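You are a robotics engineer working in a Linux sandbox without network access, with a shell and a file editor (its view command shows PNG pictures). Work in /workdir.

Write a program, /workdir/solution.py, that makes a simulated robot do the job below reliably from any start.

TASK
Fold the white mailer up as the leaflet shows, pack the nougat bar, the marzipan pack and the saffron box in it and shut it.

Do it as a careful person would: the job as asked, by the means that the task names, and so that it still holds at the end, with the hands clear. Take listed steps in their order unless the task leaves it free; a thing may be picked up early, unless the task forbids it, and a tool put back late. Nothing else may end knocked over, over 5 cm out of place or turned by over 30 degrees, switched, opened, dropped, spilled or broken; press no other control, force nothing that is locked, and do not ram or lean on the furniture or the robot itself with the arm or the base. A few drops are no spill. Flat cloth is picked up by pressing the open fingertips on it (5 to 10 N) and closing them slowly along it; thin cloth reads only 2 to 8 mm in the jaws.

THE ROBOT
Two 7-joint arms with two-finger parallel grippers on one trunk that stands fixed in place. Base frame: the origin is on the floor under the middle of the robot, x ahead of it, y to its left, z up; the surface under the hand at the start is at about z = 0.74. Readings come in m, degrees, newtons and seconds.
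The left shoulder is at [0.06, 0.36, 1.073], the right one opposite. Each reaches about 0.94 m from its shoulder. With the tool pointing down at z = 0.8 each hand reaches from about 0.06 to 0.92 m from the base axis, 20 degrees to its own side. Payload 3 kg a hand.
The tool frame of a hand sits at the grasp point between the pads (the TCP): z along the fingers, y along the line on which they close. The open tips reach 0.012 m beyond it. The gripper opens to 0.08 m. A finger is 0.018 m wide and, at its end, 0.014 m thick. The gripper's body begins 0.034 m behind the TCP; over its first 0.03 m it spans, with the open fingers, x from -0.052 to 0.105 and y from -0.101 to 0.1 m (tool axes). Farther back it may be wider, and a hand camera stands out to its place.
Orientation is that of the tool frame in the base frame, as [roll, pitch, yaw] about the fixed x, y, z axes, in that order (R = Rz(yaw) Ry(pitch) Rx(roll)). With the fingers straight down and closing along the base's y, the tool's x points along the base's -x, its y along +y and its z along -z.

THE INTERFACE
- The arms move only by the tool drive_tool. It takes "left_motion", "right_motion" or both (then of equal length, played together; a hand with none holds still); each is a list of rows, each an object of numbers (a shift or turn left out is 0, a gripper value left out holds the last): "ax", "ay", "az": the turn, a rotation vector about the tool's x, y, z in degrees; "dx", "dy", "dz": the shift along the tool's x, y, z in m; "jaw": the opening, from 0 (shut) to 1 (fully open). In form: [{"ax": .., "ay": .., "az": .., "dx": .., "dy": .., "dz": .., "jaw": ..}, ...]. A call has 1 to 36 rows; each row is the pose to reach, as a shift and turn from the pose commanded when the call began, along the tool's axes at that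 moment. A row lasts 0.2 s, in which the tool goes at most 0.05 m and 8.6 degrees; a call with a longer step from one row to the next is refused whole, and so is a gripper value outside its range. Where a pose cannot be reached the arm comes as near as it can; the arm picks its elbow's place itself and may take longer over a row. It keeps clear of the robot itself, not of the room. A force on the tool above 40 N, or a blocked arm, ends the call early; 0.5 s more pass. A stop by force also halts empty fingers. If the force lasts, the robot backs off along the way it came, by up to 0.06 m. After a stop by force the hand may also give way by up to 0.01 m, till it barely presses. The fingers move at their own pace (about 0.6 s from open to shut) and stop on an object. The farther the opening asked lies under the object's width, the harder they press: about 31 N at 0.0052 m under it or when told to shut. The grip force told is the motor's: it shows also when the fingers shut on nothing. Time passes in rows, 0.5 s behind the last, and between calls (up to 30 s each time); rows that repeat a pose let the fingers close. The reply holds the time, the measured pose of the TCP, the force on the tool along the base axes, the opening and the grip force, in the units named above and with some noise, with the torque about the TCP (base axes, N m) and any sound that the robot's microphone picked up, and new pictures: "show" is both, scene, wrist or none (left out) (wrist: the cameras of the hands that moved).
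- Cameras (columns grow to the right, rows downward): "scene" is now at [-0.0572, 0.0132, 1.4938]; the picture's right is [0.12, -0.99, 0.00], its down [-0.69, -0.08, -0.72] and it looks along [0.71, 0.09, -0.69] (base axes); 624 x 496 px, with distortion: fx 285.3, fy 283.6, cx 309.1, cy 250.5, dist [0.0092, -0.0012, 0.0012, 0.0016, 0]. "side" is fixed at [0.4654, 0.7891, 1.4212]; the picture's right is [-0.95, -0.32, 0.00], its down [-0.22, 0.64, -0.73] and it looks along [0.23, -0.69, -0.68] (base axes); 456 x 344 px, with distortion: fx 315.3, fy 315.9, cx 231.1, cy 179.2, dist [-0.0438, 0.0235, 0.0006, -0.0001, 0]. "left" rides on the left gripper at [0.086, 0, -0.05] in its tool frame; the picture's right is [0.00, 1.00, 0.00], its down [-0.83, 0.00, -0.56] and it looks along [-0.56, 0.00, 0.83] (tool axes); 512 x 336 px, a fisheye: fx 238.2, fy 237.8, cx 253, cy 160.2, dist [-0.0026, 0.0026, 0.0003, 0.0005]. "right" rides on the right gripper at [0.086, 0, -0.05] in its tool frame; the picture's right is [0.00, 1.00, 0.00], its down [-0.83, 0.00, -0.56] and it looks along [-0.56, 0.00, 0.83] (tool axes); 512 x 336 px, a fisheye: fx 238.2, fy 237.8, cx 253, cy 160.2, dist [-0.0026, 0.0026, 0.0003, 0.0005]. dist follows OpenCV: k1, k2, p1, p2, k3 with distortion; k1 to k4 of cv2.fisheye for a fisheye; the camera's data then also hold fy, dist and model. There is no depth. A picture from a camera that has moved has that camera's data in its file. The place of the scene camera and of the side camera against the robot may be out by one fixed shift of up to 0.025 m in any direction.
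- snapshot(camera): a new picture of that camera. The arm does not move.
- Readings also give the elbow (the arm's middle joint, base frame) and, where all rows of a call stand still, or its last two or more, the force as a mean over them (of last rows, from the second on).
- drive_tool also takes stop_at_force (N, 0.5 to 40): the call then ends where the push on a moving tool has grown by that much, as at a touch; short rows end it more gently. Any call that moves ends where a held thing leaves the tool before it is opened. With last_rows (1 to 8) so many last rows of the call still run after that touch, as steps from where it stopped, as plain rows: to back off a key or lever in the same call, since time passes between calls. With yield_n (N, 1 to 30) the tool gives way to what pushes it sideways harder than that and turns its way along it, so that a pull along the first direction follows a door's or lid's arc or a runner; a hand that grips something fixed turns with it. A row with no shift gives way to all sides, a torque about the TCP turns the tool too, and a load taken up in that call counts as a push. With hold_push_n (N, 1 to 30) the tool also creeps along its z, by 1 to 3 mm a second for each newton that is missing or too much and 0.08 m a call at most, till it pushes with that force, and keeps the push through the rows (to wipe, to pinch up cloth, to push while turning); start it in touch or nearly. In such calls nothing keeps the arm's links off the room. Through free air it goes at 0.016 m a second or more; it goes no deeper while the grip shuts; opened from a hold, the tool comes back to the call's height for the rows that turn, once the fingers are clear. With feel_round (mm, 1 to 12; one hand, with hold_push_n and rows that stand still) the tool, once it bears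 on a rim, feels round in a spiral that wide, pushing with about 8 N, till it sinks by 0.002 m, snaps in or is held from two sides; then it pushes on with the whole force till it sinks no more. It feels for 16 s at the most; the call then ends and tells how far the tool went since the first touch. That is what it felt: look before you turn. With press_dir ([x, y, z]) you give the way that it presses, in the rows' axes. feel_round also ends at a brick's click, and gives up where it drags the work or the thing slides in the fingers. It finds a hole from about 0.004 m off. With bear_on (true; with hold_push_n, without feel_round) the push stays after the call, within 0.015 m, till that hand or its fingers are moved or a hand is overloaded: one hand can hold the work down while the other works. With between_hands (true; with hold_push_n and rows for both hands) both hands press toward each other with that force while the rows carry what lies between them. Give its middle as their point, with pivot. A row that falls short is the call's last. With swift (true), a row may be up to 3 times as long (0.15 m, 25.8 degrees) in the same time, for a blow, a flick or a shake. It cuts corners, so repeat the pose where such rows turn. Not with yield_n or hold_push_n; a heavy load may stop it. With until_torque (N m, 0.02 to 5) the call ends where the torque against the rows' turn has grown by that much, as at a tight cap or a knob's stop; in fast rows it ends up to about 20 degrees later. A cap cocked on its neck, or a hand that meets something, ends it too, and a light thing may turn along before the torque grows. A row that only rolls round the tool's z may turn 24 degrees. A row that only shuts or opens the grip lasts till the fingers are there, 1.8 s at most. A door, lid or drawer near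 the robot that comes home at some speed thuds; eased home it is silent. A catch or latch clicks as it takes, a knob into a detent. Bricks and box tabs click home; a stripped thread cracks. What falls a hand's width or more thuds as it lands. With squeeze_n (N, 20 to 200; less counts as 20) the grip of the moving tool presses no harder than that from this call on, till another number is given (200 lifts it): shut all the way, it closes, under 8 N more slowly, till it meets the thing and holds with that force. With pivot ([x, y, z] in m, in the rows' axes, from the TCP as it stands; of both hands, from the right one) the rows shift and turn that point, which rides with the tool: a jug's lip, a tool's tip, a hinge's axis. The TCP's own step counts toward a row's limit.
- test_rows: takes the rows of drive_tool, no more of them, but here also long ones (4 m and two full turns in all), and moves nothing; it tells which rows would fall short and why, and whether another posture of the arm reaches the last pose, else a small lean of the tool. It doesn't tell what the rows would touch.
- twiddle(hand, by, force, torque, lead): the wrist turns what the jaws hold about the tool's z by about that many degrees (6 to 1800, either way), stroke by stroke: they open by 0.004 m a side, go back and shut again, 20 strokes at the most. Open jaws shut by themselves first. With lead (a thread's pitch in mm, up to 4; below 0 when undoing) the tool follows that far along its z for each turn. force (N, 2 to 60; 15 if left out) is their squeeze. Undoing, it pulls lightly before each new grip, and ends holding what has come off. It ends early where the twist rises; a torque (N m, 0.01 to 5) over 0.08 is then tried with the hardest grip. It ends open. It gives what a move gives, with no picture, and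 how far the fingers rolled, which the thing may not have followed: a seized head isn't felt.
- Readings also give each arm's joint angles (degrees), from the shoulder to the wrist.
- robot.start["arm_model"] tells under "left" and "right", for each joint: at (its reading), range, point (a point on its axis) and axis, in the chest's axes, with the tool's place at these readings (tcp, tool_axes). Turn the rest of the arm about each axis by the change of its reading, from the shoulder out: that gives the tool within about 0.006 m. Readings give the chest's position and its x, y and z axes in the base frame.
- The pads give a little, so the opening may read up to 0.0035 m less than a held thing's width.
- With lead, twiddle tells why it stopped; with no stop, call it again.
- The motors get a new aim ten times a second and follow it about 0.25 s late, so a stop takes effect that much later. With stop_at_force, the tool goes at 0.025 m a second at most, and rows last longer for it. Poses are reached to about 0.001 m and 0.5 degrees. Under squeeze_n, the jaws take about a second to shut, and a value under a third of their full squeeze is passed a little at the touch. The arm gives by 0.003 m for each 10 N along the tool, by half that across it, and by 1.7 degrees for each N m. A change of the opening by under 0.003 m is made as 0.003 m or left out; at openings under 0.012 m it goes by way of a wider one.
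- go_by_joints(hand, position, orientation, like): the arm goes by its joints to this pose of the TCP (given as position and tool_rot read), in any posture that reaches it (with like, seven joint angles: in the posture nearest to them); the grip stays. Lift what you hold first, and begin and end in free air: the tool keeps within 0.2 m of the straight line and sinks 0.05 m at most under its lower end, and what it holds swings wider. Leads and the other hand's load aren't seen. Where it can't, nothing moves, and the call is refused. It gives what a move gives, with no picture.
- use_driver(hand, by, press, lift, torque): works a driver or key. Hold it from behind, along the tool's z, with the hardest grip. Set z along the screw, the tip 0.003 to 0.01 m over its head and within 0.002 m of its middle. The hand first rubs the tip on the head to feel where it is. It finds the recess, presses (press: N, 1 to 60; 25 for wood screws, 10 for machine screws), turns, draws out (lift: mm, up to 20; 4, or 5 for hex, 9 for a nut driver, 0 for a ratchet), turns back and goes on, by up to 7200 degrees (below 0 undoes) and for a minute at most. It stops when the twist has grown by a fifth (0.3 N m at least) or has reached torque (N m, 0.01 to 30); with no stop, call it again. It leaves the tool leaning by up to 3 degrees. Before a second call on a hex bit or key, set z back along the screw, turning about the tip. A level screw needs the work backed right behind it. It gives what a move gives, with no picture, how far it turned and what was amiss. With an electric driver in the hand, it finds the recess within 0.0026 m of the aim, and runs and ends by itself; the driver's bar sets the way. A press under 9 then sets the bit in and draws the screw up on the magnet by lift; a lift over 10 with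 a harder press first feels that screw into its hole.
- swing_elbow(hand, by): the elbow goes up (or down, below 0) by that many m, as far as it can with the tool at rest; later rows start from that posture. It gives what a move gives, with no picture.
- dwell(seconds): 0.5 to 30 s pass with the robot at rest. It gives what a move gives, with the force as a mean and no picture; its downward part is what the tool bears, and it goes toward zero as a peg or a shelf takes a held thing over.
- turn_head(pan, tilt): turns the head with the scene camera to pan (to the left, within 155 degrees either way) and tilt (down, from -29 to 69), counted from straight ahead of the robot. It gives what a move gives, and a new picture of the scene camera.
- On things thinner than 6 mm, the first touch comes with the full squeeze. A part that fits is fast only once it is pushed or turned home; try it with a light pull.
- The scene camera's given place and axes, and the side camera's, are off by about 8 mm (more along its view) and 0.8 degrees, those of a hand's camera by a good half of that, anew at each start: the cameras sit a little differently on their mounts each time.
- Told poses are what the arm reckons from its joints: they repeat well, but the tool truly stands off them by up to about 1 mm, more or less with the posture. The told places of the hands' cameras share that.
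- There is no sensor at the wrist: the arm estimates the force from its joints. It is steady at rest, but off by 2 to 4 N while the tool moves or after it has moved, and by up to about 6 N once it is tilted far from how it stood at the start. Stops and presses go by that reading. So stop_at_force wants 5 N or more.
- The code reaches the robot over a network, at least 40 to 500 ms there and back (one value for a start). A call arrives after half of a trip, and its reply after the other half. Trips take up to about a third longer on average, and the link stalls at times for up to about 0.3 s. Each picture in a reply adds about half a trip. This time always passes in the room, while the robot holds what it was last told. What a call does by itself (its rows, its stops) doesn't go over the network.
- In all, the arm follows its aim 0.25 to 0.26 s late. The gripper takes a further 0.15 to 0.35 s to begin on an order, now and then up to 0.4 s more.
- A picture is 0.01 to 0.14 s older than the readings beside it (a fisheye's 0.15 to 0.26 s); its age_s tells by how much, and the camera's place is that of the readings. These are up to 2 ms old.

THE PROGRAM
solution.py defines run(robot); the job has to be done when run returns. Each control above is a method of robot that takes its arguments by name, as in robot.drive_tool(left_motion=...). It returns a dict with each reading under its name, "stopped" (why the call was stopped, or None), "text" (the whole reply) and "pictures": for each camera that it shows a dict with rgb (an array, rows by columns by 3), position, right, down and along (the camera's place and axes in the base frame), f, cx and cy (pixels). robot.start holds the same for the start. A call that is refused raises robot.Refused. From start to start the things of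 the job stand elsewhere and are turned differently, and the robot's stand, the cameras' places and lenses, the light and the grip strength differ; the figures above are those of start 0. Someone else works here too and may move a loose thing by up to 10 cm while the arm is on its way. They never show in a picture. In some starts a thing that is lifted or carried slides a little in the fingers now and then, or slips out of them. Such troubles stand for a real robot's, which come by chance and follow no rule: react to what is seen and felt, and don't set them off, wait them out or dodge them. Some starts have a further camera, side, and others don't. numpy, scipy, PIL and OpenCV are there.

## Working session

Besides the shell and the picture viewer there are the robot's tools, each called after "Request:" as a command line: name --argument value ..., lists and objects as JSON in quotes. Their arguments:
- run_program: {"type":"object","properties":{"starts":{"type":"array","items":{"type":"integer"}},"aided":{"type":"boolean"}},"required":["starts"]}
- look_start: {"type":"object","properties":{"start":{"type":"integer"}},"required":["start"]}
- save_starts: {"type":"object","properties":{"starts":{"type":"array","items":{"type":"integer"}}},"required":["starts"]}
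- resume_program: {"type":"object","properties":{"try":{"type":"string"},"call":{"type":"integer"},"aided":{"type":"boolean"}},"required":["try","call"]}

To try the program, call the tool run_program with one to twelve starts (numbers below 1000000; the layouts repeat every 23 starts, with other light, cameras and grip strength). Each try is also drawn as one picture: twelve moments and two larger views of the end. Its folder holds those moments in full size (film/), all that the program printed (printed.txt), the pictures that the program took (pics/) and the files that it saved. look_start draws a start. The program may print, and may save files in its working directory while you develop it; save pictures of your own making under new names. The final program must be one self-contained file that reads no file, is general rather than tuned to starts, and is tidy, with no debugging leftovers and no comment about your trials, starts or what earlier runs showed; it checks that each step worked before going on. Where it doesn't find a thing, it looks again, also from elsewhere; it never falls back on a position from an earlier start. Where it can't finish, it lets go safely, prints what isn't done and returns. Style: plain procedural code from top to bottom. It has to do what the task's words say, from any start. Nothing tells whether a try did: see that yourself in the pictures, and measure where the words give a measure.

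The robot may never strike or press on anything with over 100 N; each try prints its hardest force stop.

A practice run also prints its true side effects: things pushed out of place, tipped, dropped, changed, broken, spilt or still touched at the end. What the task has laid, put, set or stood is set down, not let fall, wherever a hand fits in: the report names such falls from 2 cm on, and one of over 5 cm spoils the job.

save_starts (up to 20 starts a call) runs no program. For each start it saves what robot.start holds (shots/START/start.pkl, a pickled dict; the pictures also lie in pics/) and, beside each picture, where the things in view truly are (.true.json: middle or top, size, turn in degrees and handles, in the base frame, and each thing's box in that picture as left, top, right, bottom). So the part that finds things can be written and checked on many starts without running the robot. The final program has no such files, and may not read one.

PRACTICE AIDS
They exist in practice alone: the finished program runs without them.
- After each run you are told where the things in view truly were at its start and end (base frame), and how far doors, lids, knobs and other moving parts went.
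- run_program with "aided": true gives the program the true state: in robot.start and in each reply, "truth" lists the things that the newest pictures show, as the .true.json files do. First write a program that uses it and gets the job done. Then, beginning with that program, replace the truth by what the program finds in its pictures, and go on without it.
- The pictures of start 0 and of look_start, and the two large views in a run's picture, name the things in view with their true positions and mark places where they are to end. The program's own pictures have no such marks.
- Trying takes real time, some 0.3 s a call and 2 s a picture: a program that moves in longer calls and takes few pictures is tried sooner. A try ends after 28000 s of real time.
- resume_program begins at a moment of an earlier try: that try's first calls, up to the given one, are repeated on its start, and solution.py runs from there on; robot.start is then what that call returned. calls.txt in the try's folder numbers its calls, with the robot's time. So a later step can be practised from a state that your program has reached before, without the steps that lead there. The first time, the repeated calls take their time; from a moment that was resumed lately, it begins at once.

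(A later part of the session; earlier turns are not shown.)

```bash
cd /workdir && ls && cat lib.py && cat dev.py && cat mk
```

```text
base.py
col.py
dev.py
geo.py
ik.py
k.py
k1.py
k2.py
k3.py
lay.py
lib.py
lib081.py
m.png
m2.png
m_left.png
m_scene.png
mk
mont.py
pics
rect.py
runs
shots
solution.py
start0
steps.py
steps081.py
summ.py
t.py
t038.py
t041.py
t042.py
t043.py
t045.py
top.py
"""Fold the mailer, pack the three goods and shut it. Lengths are in mm, angles in degrees."""
import re

import numpy as np
import cv2
from scipy.spatial.transform import Rotation

TABLE = 740.0
TIP = 12.0
X, Y, Z = np.eye(3)
S = {}


class Trouble(Exception):
    """A step did not go as planned."""


# ---------------------------------------------------------------- geometry

def sin(a):
    return np.sin(np.radians(a))


def cos(a):
    return np.cos(np.radians(a))


def shift(x, y=0.0, z=0.0):
    T = np.eye(4)
    T[:3, 3] = x if np.ndim(x) else (x, y, z)
    return T


def turn(axis, angle, about=(0, 0, 0)):
    x, y, z = axis
    K = np.array([[0, -z, y], [z, 0, -x], [-y, x, 0]], float)
    T = np.eye(4)
    T[:3, :3] += sin(angle) * K + (1 - cos(angle)) * K @ K
    T[:3, 3] = about - T[:3, :3] @ about
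    return T


def inv(T):
    return np.linalg.inv(T)


def apply(T, points):
    return np.asarray(points, float) @ T[:3, :3].T + T[:3, 3]


def rotvec(T):
    return Rotation.from_matrix(T[:3, :3]).as_rotvec(degrees=True)


def from_rotvec(vector, place=(0, 0, 0)):
    T = shift(np.array(place, float))
    T[:3, :3] = Rotation.from_rotvec(vector, degrees=True).as_matrix()
    return T


def between(A, B, t):
    D = inv(A) @ B
    return A @ from_rotvec(rotvec(D) * t, D[:3, 3] * t)


def heading(T):
    return np.degrees(np.arctan2(T[1, 0], T[0, 0]))


def level(place, yaw):
    """A frame that lies on the table."""
    return shift(place[0], place[1], TABLE) @ turn(Z, yaw)


def tool(place, camera, lean=0.0, toward=0.0, contact=(0, 0, 0)):
    """Pose of the fingertips, pointing down.

    camera is the azimuth of the camera's side; the hand leans toward another azimuth.
    contact is the point of the fingers (tool axes, from the tips) that comes to place.
    """
    lean_axis = (-sin(toward), cos(toward), 0)
    return (shift(np.array(place, float)) @ turn(lean_axis, lean) @ turn(Z, camera) @ turn(X, 180)
            @ shift(-np.array(contact, float)))


# ---------------------------------------------------------------- the blank
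# Flat coordinates: x to the right, y toward the lid, z up, origin under the middle of the floor.

CARD = 3.0
PANELS = {
    'floor': (None, None, None, [(-98.2, -56.5), (98.2, -56.5), (98.2, 56.5), (-98.2, 56.5)]),
    'front': ('floor', (0, -56.5), -X, [(-94.8, -56.5), (-94.8, -123.5), (-10, -123.5), (-7, -116.5), (0, -113.5),
                                        (7, -116.5), (10, -123.5), (94.8, -123.5), (94.8, -56.5)]),
    'back': ('floor', (0, 56.5), X, [(-94.8, 56.5), (94.8, 56.5), (94.8, 123.5), (-94.8, 123.5)]),
    'lid': ('back', (0, 123.5), X, [(-87, 123.5), (87, 123.5), (87, 233), (-87, 233)]),
    'flap': ('lid', (0, 233), X, [(-82.5, 233), (82.5, 233), (82.5, 276), (80, 285), (73.5, 291.5), (64.5, 294),
                                  (-64.5, 294), (-73.5, 291.5), (-80, 285), (-82.5, 276)]),
}
for side in (-1, 1):
    for name, parent, hinge, outline in (
            ('front ear', 'front', 94.8, [(94.8, -59.5), (94.8, -121), (123, -120), (147, -106), (147, -59.5)]),
            ('back ear', 'back', 94.8, [(94.8, 59.5), (147, 59.5), (147, 106), (123, 120), (94.8, 121)]),
            ('outer', 'floor', 98.2, [(98.2, -58), (165.3, -58), (165.3, 58), (98.2, 58)]),
            ('top', ('outer', side), 165.3, [(165.3, -54), (172, -54), (172, 54), (165.3, 54)]),
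            ('inner', ('top', side), 172, [(172, -54), (236, -51), (236, 51), (172, 54)]),
            ('wing', 'lid', 87, [(87, 125), (100, 127), (115, 136), (130, 150), (145, 172), (145, 206), (87, 226)])):
        PANELS[name, side] = (parent, (side * hinge, 0), -side * Y, [(side * x, y) for x, y in outline][::side])
CREASES = [name for name in PANELS if name != 'floor']


def crease(name, angle):
    """The motion of a panel that folds by angle, in flat coordinates."""
    _, hinge, axis, _ = PANELS[name]
    return turn(axis, angle, (hinge[0], hinge[1], CARD / 2))


def panel_frames(floor, angles):
    frames = {'floor': floor}
    for name in CREASES:
        frames[name] = frames[PANELS[name][0]] @ crease(name, angles[name])
    return frames


# ---------------------------------------------------------------- moving

HANDS = {-1: 'left', 1: 'right'}


def measured(hand):
    reply = S['reply']
    T = shift(np.array(reply[hand + '_position']) * 1000)
    T[:3, :3] = Rotation.from_euler('xyz', reply[hand + '_tool_rot'], degrees=True).as_matrix()
    return T @ shift(0, 0, TIP)


def opening(hand):
    return S['reply'][hand + '_grip_width'] * 1000


def row(start, goal, jaw):
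    D = shift(0, 0, TIP) @ inv(start) @ goal @ shift(0, 0, -TIP)
    values = dict(zip(('dx', 'dy', 'dz', 'ax', 'ay', 'az'), map(float, np.r_[D[:3, 3] / 1000, rotvec(D)])))
    if jaw is not None:
        values['jaw'] = float(np.clip(jaw / 80, 0, 1))
    return values


def move(paths, jaw=None, step=40.0, twist=8.0, watch=False, **options):
    """Take the fingertips of one or both hands through their poses; True if a touch ended it."""
    paths = {hand: path if isinstance(path, list) else [path] for hand, path in paths.items()}
    poses = {hand: [S[hand]] for hand in paths}
    for k in range(max(map(len, paths.values()))):
        legs = {hand: (poses[hand][-1], path[min(k, len(path) - 1)]) for hand, path in paths.items()}
        count = int(np.ceil(max(max(np.linalg.norm(B[:3, 3] - A[:3, 3]) / step,
                                    np.linalg.norm(rotvec(inv(A) @ B)) / twist, 0.5) for A, B in legs.values())))
        for hand, (A, B) in legs.items():
            poses[hand] += [between(A, B, (i + 1) / count) for i in range(count)]
    done = 1
    while done < len(poses[hand]):
        part = {hand: poses[hand][done:done + 36] for hand in poses}
        rows = {hand + '_motion': [row(S[hand], T, (jaw or {}).get(hand)) for T in part[hand]] for hand in part}
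        reply = S['reply'] = S['robot'].drive_tool(**rows, **options)
        stop = reply['stopped'] or ''
        short = [line for line in reply['text'].split('\n') if 'out of reach' in line]
        for name in HANDS.values():
            if name + ' hand' in stop or (name in part and (stop or short)):
                S[name] = measured(name)
            elif name in part:
                S[name] = part[name][-1]
        if 'left the tool' in stop and not watch:
            done += int(re.search(r'row (\d+)', stop)[1]) - 1
        elif short or (stop and 'stop_at_force' not in options):
            raise Trouble(short[0] if short else stop)
        elif stop:
            return True
        else:
            done += 36
    return False


def grip(hand, width, **options):
    move({hand: [S[hand]] * 2}, jaw={hand: width}, **options)


def swing(hand, goal, **options):
    """Move through free air, turning the wrist the way round that its range allows."""
    stop = -80 if hand == 'left' else 100
    a, b = [(heading(T) - stop) % 360 if hand == 'left' else -((stop - 20 - heading(T)) % 360)
            for T in (S[hand], goal)]
    count = int(abs(b - a) // 100) + 1
    unturned = shift(S[hand][:3, 3]) @ turn(Z, b - a) @ shift(-S[hand][:3, 3]) @ S[hand]
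    path = []
    for i in range(1, count + 1):
        T = between(unturned, goal, i / count)
        path.append(turn(Z, (a - b) * (1 - i / count), T[:3, 3]) @ T)
    move({hand: path}, **options)

# ---------------------------------------------------------------- development aids
np.set_printoptions(precision=1,suppress=True,linewidth=200)
TN={'white mailer':'floor','front wall':'front','back wall':'back','lid':'lid','tuck flap':'flap'}
for sd,w in HANDS.items():
    for a,b in(('front ear','front ear'),('back ear','back ear'),('outer wall','outer'),('wall top','top'),('inner wall','inner'),('lid wing','wing')): TN[w+' '+a]=(b,sd)
MID={'floor':(0,0),'front':(0,-89.8),'back':(0,90.2),'lid':(0,178.4),'flap':(0,263),'front ear':(120,-88.6),'back ear':(120,88.6),'outer':(132,0),'top':(168.9,0),'inner':(205.2,0),'wing':(111.9,178.2)}
def ab(n): return {'front':'FW','back':'BW','lid':'L','flap':'TF'}[n] if isinstance(n,str) else 'lr'[n[1]>0]+''.join(w[0] for w in n[0].split()).upper()
def truth(cams=''):
    rs=[S['robot'].snapshot(camera=c) for c in cams.split()] or [S['reply']]
    seen={}
    for r in rs:
        for t in r.get('truth') or []:
            n=t['name'].replace('white mailer ','')
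            if n in TN: seen[TN[n]]=t
            else: S['things'][n]=t
    A=S['tangles']
    for n,t in seen.items():
        if n!='floor': A[n]=t['now']
    ok=lambda n:n=='floor' or (n in seen and ok(PANELS[n][0]))
    F=panel_frames(np.eye(4),A); P=[];Q=[]
    for n,t in seen.items():
        if ok(n):
            m=MID[n] if isinstance(n,str) else (MID[n[0]][0]*n[1],MID[n[0]][1])
            P.append(apply(F[n],(m[0],m[1],1.5))); Q.append(np.array(t['centre'])*1000)
    if len(P)>=3:
        P,Q=np.array(P),np.array(Q); R=Rotation.align_vectors(Q-Q.mean(0),P-P.mean(0))[0].as_matrix()
        T=np.eye(4); T[:3,:3]=R; T[:3,3]=Q.mean(0)-R@P.mean(0); S['tfloor']=T
    S['seen']=seen
    return S['tfloor'],dict(A)
def init(robot):
    S.update(robot=robot,reply=robot.start,things={},tangles={n:0. for n in CREASES},tfloor=None)
    for h in HANDS.values(): S[h]=measured(h)
    truth()
def resync():
    for h in HANDS.values(): S[h]=measured(h)
def flat(T): return level(T[:3,3],heading(T))
def jt(): print('   ',*[np.round(S['reply'][h+'_joint angles']).astype(int) for h in HANDS.values()])
def st(tag,cams='scene',B=None):
    T,A=truth(cams); B=S['box'] if B is None else B; D=inv(B)@T; I=lambda v:np.round(v).astype(int)
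    print(tag,' '.join('%s%s F%s w%.0f'%(h[0],I((inv(B)@measured(h))[:3,3]),I(B[:3,:3].T@S['reply'][h+'_ft_force']),opening(h)) for h in HANDS.values()),
          'box',I(D[:3,3]),I(rotvec(D)),'|',' '.join('%s=%.0f'%(ab(n),A[n]) for n in CREASES if n in S['seen'] and abs(A[n])>1.5 and not (S.get('brief') and n not in('lid','flap',('wing',1),('wing',-1)) and abs(A[n]-90)<8.5)))
import pickle
class Counter:
    def __init__(s,r): s.r=r; s.start=r.start; s.Refused=r.Refused
    def __getattr__(s,n):
        f=getattr(s.r,n)
        def g(*a,**k): S['calls']+=1; return f(*a,**k)
        return g
def begin(robot):
    S['calls']=0; init(Counter(robot))
def mark(name): pickle.dump({k:v for k,v in S.items() if k not in('robot','reply')},open('mark_%s.pkl'%name,'wb'))
def restore(robot):
    S.update(pickle.loads(SAVED)); S.update(robot=Counter(robot),reply=robot.start)
def sounds(): return [l for l in S['reply']['text'].split('\n') if not l.startswith(('left','right','chest','head','clock'))]
import builtins
def print(*a,**k):
    with open('log.txt','a') as f: builtins.print(S.get('calls',0),*a,file=f)
#!/usr/bin/env python3
import sys,glob,pickle,ast
a=sys.argv[1:]; s=''.join(open('/workdir/'+f).read() for f in('lib.py','dev.py','steps.py',a[0] if a else 't.py'))
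if len(a)>2:
    f=glob.glob('/workdir/runs/%s*/**/mark_%s.pkl'%(a[1],a[2]),recursive=True)[0]; b=open(f,'rb').read()
    s+='\nSAVED=%r\n'%b; print(f.split('/')[3],'call',pickle.loads(b)['calls'])
ast.parse(s); open('/workdir/solution.py','w').write(s)
```

```bash
cd /workdir && cat steps.py
```

```text
# ---------------------------------------------------------------- steps

def legs(a, b, step):
    a, b = np.array(a, float), np.array(b, float)
    count = int(np.abs(b - a).max() // step) + 1
    return [a + (b - a) * (i + 1) / count for i in range(count)]


def wall_hold(angle=90, roll=0, lift=0, box=None):
    """Pose of the hand that pinches the front wall; the box may be rolled onto a side crease."""
    box = S['box'] if box is None else box
    return (box @ shift(0, 0, lift) @ turn(Y, roll, (np.sign(roll) * 98.2, 0, 0)) @ crease('front', angle) @ S['pinch'])


def scoop(side):
    hand, holder, box = HANDS[side], HANDS[-side], S['box']
    u, camera = 40 * side, 90 - 90 * side

    def edge(v, z, lean=2.9, width=60, depth=0):
        return S['box'] @ tool((u, v, z), camera, lean, -90, (0, side * width / 2, -depth))

    def lid(z, aside=0):
        return S['box'] @ tool((u - side * aside, 170, z), 90 + 90 * side, 30, 90 + 90 * side)

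    def arc(angle, push=7.5):
        r = 180 - push - 2 * (angle / 37) ** 2
        return edge(56.5 - r * cos(angle), r * sin(angle))

    swing(holder, lid(150, 80), jaw={holder: 0})
    swing(hand, edge(-133, 120), jaw={hand: 60})
    S['box'] = flat(truth(hand)[0])
    move({hand: edge(-133, 10), holder: lid(40)})
    move({hand: edge(-133, -0.3)}, step=4)
    move({hand: edge(-121.5, -0.3)}, step=3)
    move({holder: lid(14)})
    move({holder: lid(0.5), hand: edge(-121.5, -2.5)}, step=3)
    move({hand: edge(-116, -2.5)}, step=1.5)
    move({hand: [arc(a) for a in np.r_[np.arange(-0.3, 10, 0.7), np.arange(11, 39, 1.3)]]})
    move({hand: [arc(38, -12), edge(-150, 90)]})
    move({hand: edge(-135, 40, 30, 80)}, jaw={hand: 80})
    move({hand: edge(-135, 9.5, 30, 80)}, step=10)
    move({hand: edge(-106, 9.5, 30, 80)}, stop_at_force=6)
    move({hand: edge(-86, 102, 50, 0, 20)}, step=8)
    grip(hand, 0, squeeze_n=40)
    move({holder: [lid(60), lid(250, 200)]})
    held = inv(panel_frames(*truth(hand + ' scene'))['front']) @ measured(hand)
    S['pinch'] = tool((held[0, 3], held[1, 3], 1.5), camera, 90, -90)


def raise_front(hand):
    move({hand: wall_hold(55, lift=15)}, step=15)
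    move({hand: wall_hold(55, lift=-1)}, step=5)
    move({hand: [wall_hold(a, lift=-1) for a in range(60, 91, 5)]})


def fold_front(hand):
    move({hand: [wall_hold(a, lift=-1) for a in list(range(95, 126, 5)) + list(range(120, 84, -5))]})


def press_front():
    box = S['box']

    def lid(z):
        return box @ tool((40, 160, z), 90, 15, 90)

    def pad(angle):
        return box @ tool(apply(crease('front', angle), (40, -111.5, 0)) - Z, 0, contact=(0, 17, 0))

    swing('left', lid(120), jaw={'left': 0})
    move({'left': lid(25)})
    move({'left': [lid(6), lid(-2.5)]}, step=3)
    grip('right', 34)
    move({'right': [pad(a) for a in range(80, 131, 5)]}, step=8)
    move({'right': [pad(a) for a in (140, 145, 150, 154)]}, step=2); st('154', 'right scene')
    for angle in range(157, 180, 3):
        move({'right': [pad(angle)] * 4}); st(str(angle), 'right scene')
        if measured('right')[2, 3] < TABLE + 23:
            break
    move({'right': [pad(a) for a in (160, 150, 140, 130, 120, 110, 100)] + [shift(0, 0, 35) @ pad(90)]}, step=8)
    move({'left': lid(100)})


def take_front(side):
    """Pinch the front wall near one end and seat the box on the table by touch."""
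    hand = HANDS[side]
    floor, angles = truth(hand + ' scene')
    wall = panel_frames(floor, angles)['front']
    S['pinch'] = shift(68 * side, -98.5, 1.5) @ turn(Z, 15 * side) @ tool((0, 0, 0), 90 - 90 * side, 90, -90)
    move({hand: wall @ shift(0, -40, 0) @ S['pinch']}, jaw={hand: 34})
    move({hand: wall @ S['pinch']}, step=10)
    grip(hand, 0, squeeze_n=200)
    S['box'] = flat(floor)
    move({hand: wall_hold(85, lift=6)})
    if not move({hand: wall_hold(85, lift=-12)}, stop_at_force=6):
        raise Trouble('no table under the box')
    sunk = (wall_hold(85)[2, 3] - measured(hand)[2, 3])
    S['pinch'] = shift(0, sunk, 0) @ S['pinch']
    move({hand: wall_hold(85)})


def fold_back():
    box = S['box']
    wing = shift(-105, 193, 1.5) @ tool((0, 0, 0), -135, 90, 135)

    def under(out, z):
        return box @ tool((-105 - 0.707 * out, 191.5 + 0.707 * out, z), -135, 30, 135, (0, 40, 0))

    def held(pitch, back, lid):
        return box @ turn(X, pitch, (0, -56.5, 1.5)) @ crease('back', back) @ crease('lid', lid) @ wing

    swing('left', under(55, 90), jaw={'left': 80})
    move({'left': under(55, 25), 'right': wall_hold(85, 10)})
    move({'left': [under(55, 11), under(22, 11)]}, step=6)
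    move({'right': wall_hold(85, lift=-1)}, twist=4)
    stages = [(22, 18, 3), (0, 60, -10), (0, 105, -55), (0, 135, -88), (0, 70, -43)]
    move({'left': held(*stages[0])}, step=10, twist=4)
    grip('left', 0, squeeze_n=40)
    for a, b in zip(stages, stages[1:]):
        move({'left': [held(*k) for k in legs(a, b, 5)]}, step=15, twist=5)
    grip('left', 30)
    move({'left': S['left'] @ shift(0, 0, -70)})
    move({'left': S['left'] @ shift(0, 0, -60)}, jaw={'left': 0})


def slide(hand, goal):
    start = S['box']
    move({hand: [wall_hold(88, lift=2, box=between(start, goal, t)) for t in np.linspace(0, 1, 8)]}, step=25, twist=6)
    S['box'] = goal
    move({hand: wall_hold(lift=-2)})


def beside(side, out, v, z, camera, lean):
    """A pose at one side of the box; camera is 0 outward and 90 toward the front."""
    azimuth = 90 - 90 * side - side * camera
    return S['box'] @ tool((side * out, v, z), azimuth, lean, azimuth)


def fold_ears(side):
    hand = HANDS[side]

    def go(points, **options):
        move({hand: [beside(side, *point) for point in points]}, **options)

    def pad(out, v, z, camera, lean=0):
        outward = 90 - 90 * side
        return S['box'] @ tool((side * out, v, z), outward - side * camera, lean, outward, (0, -side * 40, 0))

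    swing(hand, pad(185, 108, 130, 45, 18), jaw={hand: 80})
    move({hand: pad(175, 108, 45, 45, 18)})
    move({hand: [pad(175, 108, 29, 45, 18), pad(136, 104, 29, 45, 18)]}, step=10)
    move({hand: [pad(134, 68, 30, 45, 15), pad(124, 42, 32, 55, 8), pad(108, 28, 32, 75, 3), pad(92, 26, 32, 90),
                 pad(70, 33, 32, 90)]}, step=8, twist=6)
    move({hand: [pad(120, 20, 32, 90), pad(125, 10, 90, 90)]}, step=12)
    grip(hand, 0)
    go([(140, -60, 110, 50, 10), (130, -112, 90, 0, 20)])
    go([(130, -112, 34, 0, 20)], step=10)
    go([(135, -80, 34, 0, 20), (133, -45, 34, 0, 20), (112, -28, 34, 0, 20), (88, -22, 34, 0, 20), (68, -26, 34, 0, 20)], step=8)
    go([(70, -18, 34, 0, 20), (70, -15, 90, 0, 20)], step=10)
    go([(200, 0, 170, 0, 20), (380, 0, 250, 45, 10)])


def prebend(side):
    angles = list(range(5, 61, 5)) + list(range(55, -1, -5))
    move({HANDS[-side]: [wall_hold(90, side * a, box=S['box'] @ shift(-side * 120 * (a / 60) ** 2)) for a in angles]
          + [wall_hold(lift=-2)]})


def park(hand):
    side = 1 if hand == 'right' else -1
    move({hand: shift(0, 0, 60) @ S[hand]})
    swing(hand, tool((480, S['box'][1, 3] - side * 400, 1010), 180 - side * 45))


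def release(hand):
    grip(hand, 30)
    move({hand: S[hand] @ shift(0, 0, -50)})


def lid_hold(back, lid, push=0):
    return S['box'] @ crease('back', back) @ crease('lid', lid) @ shift(0, -push, 0) @ S['grasp']


def take_flap():
    """Pinch the flap, so that the lid steers the back wall."""
    box = S['box']
    floor, angles = truth('left scene')
    S['grasp'] = shift(45, 268, 1.5) @ tool((0, 0, 0), 170, 90, 80)
    flap = panel_frames(floor, angles)['flap']

    def under(out, below):
        return box @ tool(apply(inv(box) @ flap, (45 + 0.17 * out, 268 + out, 0)) - below * Z, 170, 30, 80, (0, 40, 0))

    swing('left', under(65, -60), jaw={'left': 80})
    move({'left': [under(65, 20), under(3, 20)]}, step=15)
    move({'left': lid_hold(72, -27)}, step=10, twist=4)
    grip('left', 0, squeeze_n=200); st('pinched', 'left scene')
    print(np.round(inv(panel_frames(*truth('scene'))['flap']) @ measured('left'), 2)[:3, 3])


def stand_back():
    move({'left': [lid_hold(*k) for k in legs((72, -27), (92, -12), 3)]}, step=10)


def under_side(side, angle, lean=20, extra=0):
    return S['box'] @ tool((side * (98.2 + 138 * cos(angle) + extra), -5, 1.5 + 138 * sin(angle)), 270, lean,
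                           90 - 90 * side, (0, side * 14, -18))


def reach_under(hand, side, angle):
    swing(hand, shift(0, 0, 80) @ under_side(side, angle, extra=25), jaw={hand: 0})
    move({hand: [under_side(side, angle, extra=25), under_side(side, angle)]}, step=10)


def raise_side(hand, side, start):
    move({hand: [under_side(side, a) for a in np.linspace(start, 55, 6)]
          + [under_side(side, a, 15) for a in np.linspace(60, 90, 6)]}, step=10)
    st('90', hand + ' scene')


def roll_in(hand, side):
    box = S['box']
    outward = 90 - 90 * side

    def over(out, z, width=50, lean=15):
        return box @ tool((side * out, -5, z), 270, lean, outward, (0, side * (width / 2 + 7), 0))

    move({hand: over(107, 118)}, jaw={hand: 50})
    move({hand: [over(95 + 50 * cos(a), 71 + 50 * sin(a)) for a in range(105, 181, 15)]}, step=10)
    move({hand: [over(54, 50, lean=8), over(56, 29, lean=0)]}, step=8)
    st('down', hand + ' scene')


def click_in(hand, side):
    def astride(z, lean=0, out=95):
        return S['box'] @ tool((side * out, -5, z), 270, lean, 90 - 90 * side)

    move({hand: astride(29, out=92)}, jaw={hand: 30}, step=2, squeeze_n=200)
    for attempt in range(4):
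        move({hand: [astride(29)] * 3}, jaw={hand: 8.5}); st('squeeze', hand + ' scene')
        if opening(hand) > 11:
            move({hand: [astride(30, 7), astride(29)]}, twist=2); st('rock', hand + ' scene')
        if opening(hand) < 11:
            move({hand: astride(15)}, step=1.5); print(sounds()); heard = S['reply']['text']; st('press', hand + ' scene')
            if 'click' in heard:
                return
        move({hand: astride(29)}, jaw={hand: 24})
    raise Trouble('no click')


def side_hold(side, box=None, z=26):
    return (S['box'] if box is None else box) @ tool((side * 95, -5, z), 270)


def fold_flap():
    def held(lid, flap):
        return S['box'] @ crease('back', 89) @ crease('lid', lid) @ crease('flap', flap) @ S['grasp']

    S['grasp'] = inv(panel_frames(*truth('left scene'))['flap']) @ measured('left')
    stages = [(-14, 3), (-50, 10), (-105, 58), (-112, 108), (-55, 55)]
    for a, b in zip(stages, stages[1:]):
        move({'left': [held(*k) for k in legs(a, b, 5)]}, step=15, twist=5); st(str(b), 'left scene')
    release('left')


def carry(hand, goal, height=25, way=0):
    """Lift the box by the hand that holds it and set it down elsewhere."""
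    start = S['box']
    hold = inv(start) @ S[hand]
    path = [level((1 - t) * start[:2, 3] + t * goal[:2, 3], heading(start) + t * ((heading(goal) - heading(start) + 180 - way) % 360 - 180 + way))
            for t in np.linspace(0, 1, 9)]
    move({hand: [shift(0, 0, height) @ B @ hold for B in path] + [shift(0, 0, 16) @ goal @ hold]}, step=25, twist=6)
    move({hand: shift(0, 0, -8) @ goal @ hold}, stop_at_force=5)
    S['box'] = goal


def take_corner(hand):
    """Pinch the standing front wall near its left end."""
    S['pinch'] = shift(-62, -100, 1.5) @ turn(Z, -22) @ tool((0, 0, 0), 180, 90, -90)
    swing(hand, wall_hold(88) @ shift(0, 0, -50), jaw={hand: 30})
    move({hand: wall_hold(88)}, step=10)
    grip(hand, 0, squeeze_n=200)


def fold_last_ears(hand):
    def at(u, v, z=42, lean=10, forward=0):
        return S['box'] @ shift(u, v, z) @ turn(X, forward) @ tool((0, 0, 0), 270, lean, 0)

    swing(hand, at(200, 76, 130, 20, 12), jaw={hand: 0})
    move({hand: at(195, 76, 44, 20, 12)})
    move({hand: [at(137, 74, 44, 20, 12), at(136, 45, 42, 15, 8), at(124, 26, forward=3), at(102, 16), at(80, 18),
                 at(68, 32), at(68, 43)]}, step=8); st('back ear', hand + ' scene')
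    move({hand: [at(68, 15), at(68, 0, 85), at(135, -95, 85)]}, step=15)
    move({hand: [at(135, -95), at(140, -60), at(134, -40), at(122, -25), at(102, -16), at(80, -18), at(68, -32),
                 at(68, -43)]}, step=8); st('front ear', hand + ' scene')
    move({hand: [at(68, -15), at(68, -10, 100), at(260, -10, 130)]}, step=15); st('ears', hand + ' scene')


def travel(hand, goal):
    """Go through free air by the joints, ending with the elbow up."""
    tcp = goal @ shift(0, 0, -TIP)
    S['reply'] = S['robot'].go_by_joints(
        hand=hand, position=[float(a) for a in tcp[:3, 3] / 1000],
        orientation=[float(a) for a in Rotation.from_matrix(tcp[:3, :3]).as_euler('xyz', degrees=True)],
        like=[0, 15, 0, 120, 0, 55, 0])
    S[hand] = measured(hand)


def wing_hold(side, lid, wing):
    return (S['box'] @ crease('back', 89) @ crease('lid', lid) @ crease(('wing', side), wing)
            @ shift(114 * side, 180, 1.5) @ tool((0, 0, 0), 38 * side - 90, 90, 90 - 52 * side))


def astride_wing(side, lid, out, behind=0, skew=25, up=77):
    """One finger lies behind the lid, the other holds the wing square to it."""
    T = turn(X, -0.45 * (lid + 10)) @ turn(Y, side * skew) @ tool((0, 0, 0), side * 40 - 90, 90, 90 - side * 50)
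    ahead = np.sign(T[2, 1])
    front, rear = [apply(T, [(x, ahead * k * (20 + y), -z) for x in (-9, 9) for y in (0, 14) for z in (0, 18)])
                   for k in (1, -1)]
    place = (side * (88.5 + out - (side * front[:, 0]).min()), 123.5 + up - front[:, 1].mean(), -behind - rear[:, 2].max())
    return S['box'] @ crease('back', 89) @ crease('lid', lid) @ shift(np.array(place)) @ T


def fold_wings():
    def go(*stages, **options):
        for a, b in zip(stages, stages[1:]):
            steps = legs(a, b, 5)
            move({HANDS[side]: [wing_hold(side, k[0], k[1 + (side > 0)]) for k in steps] for side in HANDS}, step=15, twist=5)
            st(str(b), 'left right scene'); jt()

    for side, hand in HANDS.items():
        swing(hand, shift(0, 0, 60) @ wing_hold(side, -34, 0) @ shift(0, 0, -70), jaw={hand: 80})
    move({hand: [wing_hold(side, -34, 0) @ shift(0, 0, -60), wing_hold(side, -34, 0)] for side, hand in HANDS.items()}, step=15)
    st('at wings', 'left right scene'); jt()
    move({hand: [S[hand]] * 2 for hand in HANDS.values()}, jaw={'left': 0, 'right': 0}, squeeze_n=200)
    go((-34, 0, 0), (50, 0, 0), (-25, 0, 0), (-25, 0, 105), (-25, 0, 35), (-25, 105, 35), (-8, 48, 48))
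    move({hand: [S[hand]] * 2 for hand in HANDS.values()}, jaw={'left': 40, 'right': 40})
    move({hand: S[hand] @ shift(0, 0, -55) for hand in HANDS.values()}); st('free', 'left right scene'); jt()


def crush_flap(last):
    floor, angles = truth('left right scene')
    S['box'] = box = flat(floor)

    def on_flap(flap, width):
        front = apply(crease('back', 89) @ crease('lid', -5) @ crease('flap', flap), (0, 277, 0))
        return box @ tool(front + width / 2 * Y, 0)

    def astride(width):
        rear = apply(crease('back', 89) @ crease('lid', -5), (0, 200, 0))
        return box @ tool(rear + (4 - width / 2) * Y, 0)

    back = S['right']
    move({'left': S['left'] @ shift(0, 0, -60), 'right': shift(0, 0, 60) @ S['right']}, jaw={'right': 56})
    move({'right': shift(0, 0, 40) @ on_flap(50, 56)})
    move({'right': [on_flap(flap, 56) for flap in range(50, 131, 10)]}, step=6); st('130', 'left right scene')
    for width in (44, 34, last):
        move({'right': [astride(width)] * 2}, jaw={'right': width}); st('w%d' % width, 'left right scene')
    move({'right': [astride(56)] * 2}, jaw={'right': 56})
    move({'right': shift(0, 0, 100) @ astride(56)}, step=15); st('crushed', 'left right scene')
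    move({'right': [shift(0, 0, 60) @ back, back]})


def tuck_wings():
    floor, angles = truth('left right scene')
    S['box'] = flat(floor)
    start = min(angles['lid'], -7)

    def both(points, **options):
        move({hand: [astride_wing(side, *point) for point in points] for side, hand in HANDS.items()}, **options)

    both([(start, 80, 6, 0)], jaw={'left': 40, 'right': 40})
    both([(start, 45, 6, 0)], step=15); st('ready', 'left right scene'); jt()
    both([(start, 20, 6, 0), (start, -1, 4, 0)], step=3); st('squeezed', 'left right scene')
    both([(start, -1, 4, 12), (start, -1, 3, 25)], twist=3); st('skewed', 'left right scene')
    for lids in ((5, 10, 15), (20, 25, 30), (35, 40, 45, 50)):
        both([(lid, -1, 0, 25, 77 - 0.12 * lid) for lid in lids], step=4)
        st(str(lids[-1]), 'left right scene')
    jt()
    both([(50, 4, 0, 25, 71)], step=2)
    leave_wing(1); st('one', 'left right scene')


def leave_wing(side):
    move({HANDS[side]: [astride_wing(side, 50, 30, 4, 25, 73), shift(0, 0, 40) @ astride_wing(side, 50, 70, 4, 25, 75)]}, step=15)


def tuck_flap():
    floor, angles = truth('left right scene')
    S['box'] = box = flat(floor)
    start = 46

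    def on_flap(flap, lid=start):
        """The front finger bears on the flap."""
        front = apply(crease('back', 90) @ crease('lid', start) @ crease('flap', flap), (12, 268, 0))
        return box @ turn(X, lid - start, (0, 56.5, 68.5)) @ tool(front, 0, 5, 270, (0, 21, 0))

    def on_lid(lid, width):
        rear = apply(crease('back', 90) @ crease('lid', lid), (12, 192, 0))
        return box @ tool(rear - width / 2 * Y, 0)

    move({'right': shift(0, 0, 30) @ S['right']}, jaw={'right': 42})
    move({'right': shift(0, 0, 40) @ on_flap(75)})
    move({'right': [on_flap(flap) for flap in (75, 85, 95)]}, step=5); st('on flap', 'left right scene'); jt()
    leave_wing(-1)
    move({'left': S['left'] @ shift(0, 0, -60)}); st('left off', 'left right scene')
    for flaps in ((102, 109), (114, 119)):
        move({'right': [on_flap(flap) for flap in flaps]}, step=3); st(str(flaps[-1]), 'left right scene')
    for lids in ((50, 55), (60, 64, 67)):
        move({'right': [on_flap(119, lid) for lid in lids]}, step=4); st(str(lids[-1]), 'left right scene')
    mark('entered')
    move({'right': [on_lid(69, 60)]}, jaw={'right': 60}, twist=5); st('opened', 'left right scene')
    move({'right': [on_lid(lid, 60) for lid in (75, 80, 85)]}, step=2); st('85', 'left right scene'); print(sounds())
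    move({'right': S['right'] @ shift(0, 0, -40)}, step=10); st('off', 'left right scene')


def press_lid():
    def top(z):
        return S['box'] @ tool((0, -35, z), 0)

    move({'right': top(120)}, jaw={'right': 0})
    move({'right': top(70)}, step=3); st('70', 'left right scene'); print(sounds())
    move({'right': top(66)}, step=2); st('66', 'left right scene'); print(sounds())
    move({'right': top(160)}, step=10); st('off', 'left right scene')
    S['robot'].dwell(seconds=20); st('later', 'left right scene')


GOODS = {'marzipan pack': (-28, 4, 270, 0, 28), 'saffron box': (27, 4, 270, 0, 28), 'nougat bar': (0, 7, 0, 12, 38)}


def pack(name):
    thing = S['things'][name]
    u, v, camera, tilt, z = GOODS[name]
    azimuth = (thing['yaw'] - 135) % 180 + 135
    grasp = tool((thing['centre'][0] * 1000, thing['centre'][1] * 1000, thing['centre'][2] * 1000 - 1.5), azimuth)
    width = thing['size'][1] * 1000
    swing('right', shift(0, 0, 110) @ grasp, jaw={'right': width + 18})
    move({'right': shift(0, 0, 20) @ grasp})
    move({'right': grasp}, step=6)
    grip('right', 0, squeeze_n=20)
    move({'right': shift(0, 0, 95) @ grasp}, step=20, watch=True)
    goal = S['box'] @ shift(u, v, z) @ turn(X, tilt) @ tool((0, 0, 0), camera)
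    swing('right', shift(0, 0, 75) @ goal, step=25, twist=6, watch=True)
    move({'right': goal}, step=8)
    grip('right', width + 8)
    move({'right': shift(0, 0, 110) @ goal}); st('out', 'right scene')
    print(apply(inv(S['box']), np.array(S['things'][name]['centre']) * 1000), S['things'][name]['yaw'])
```

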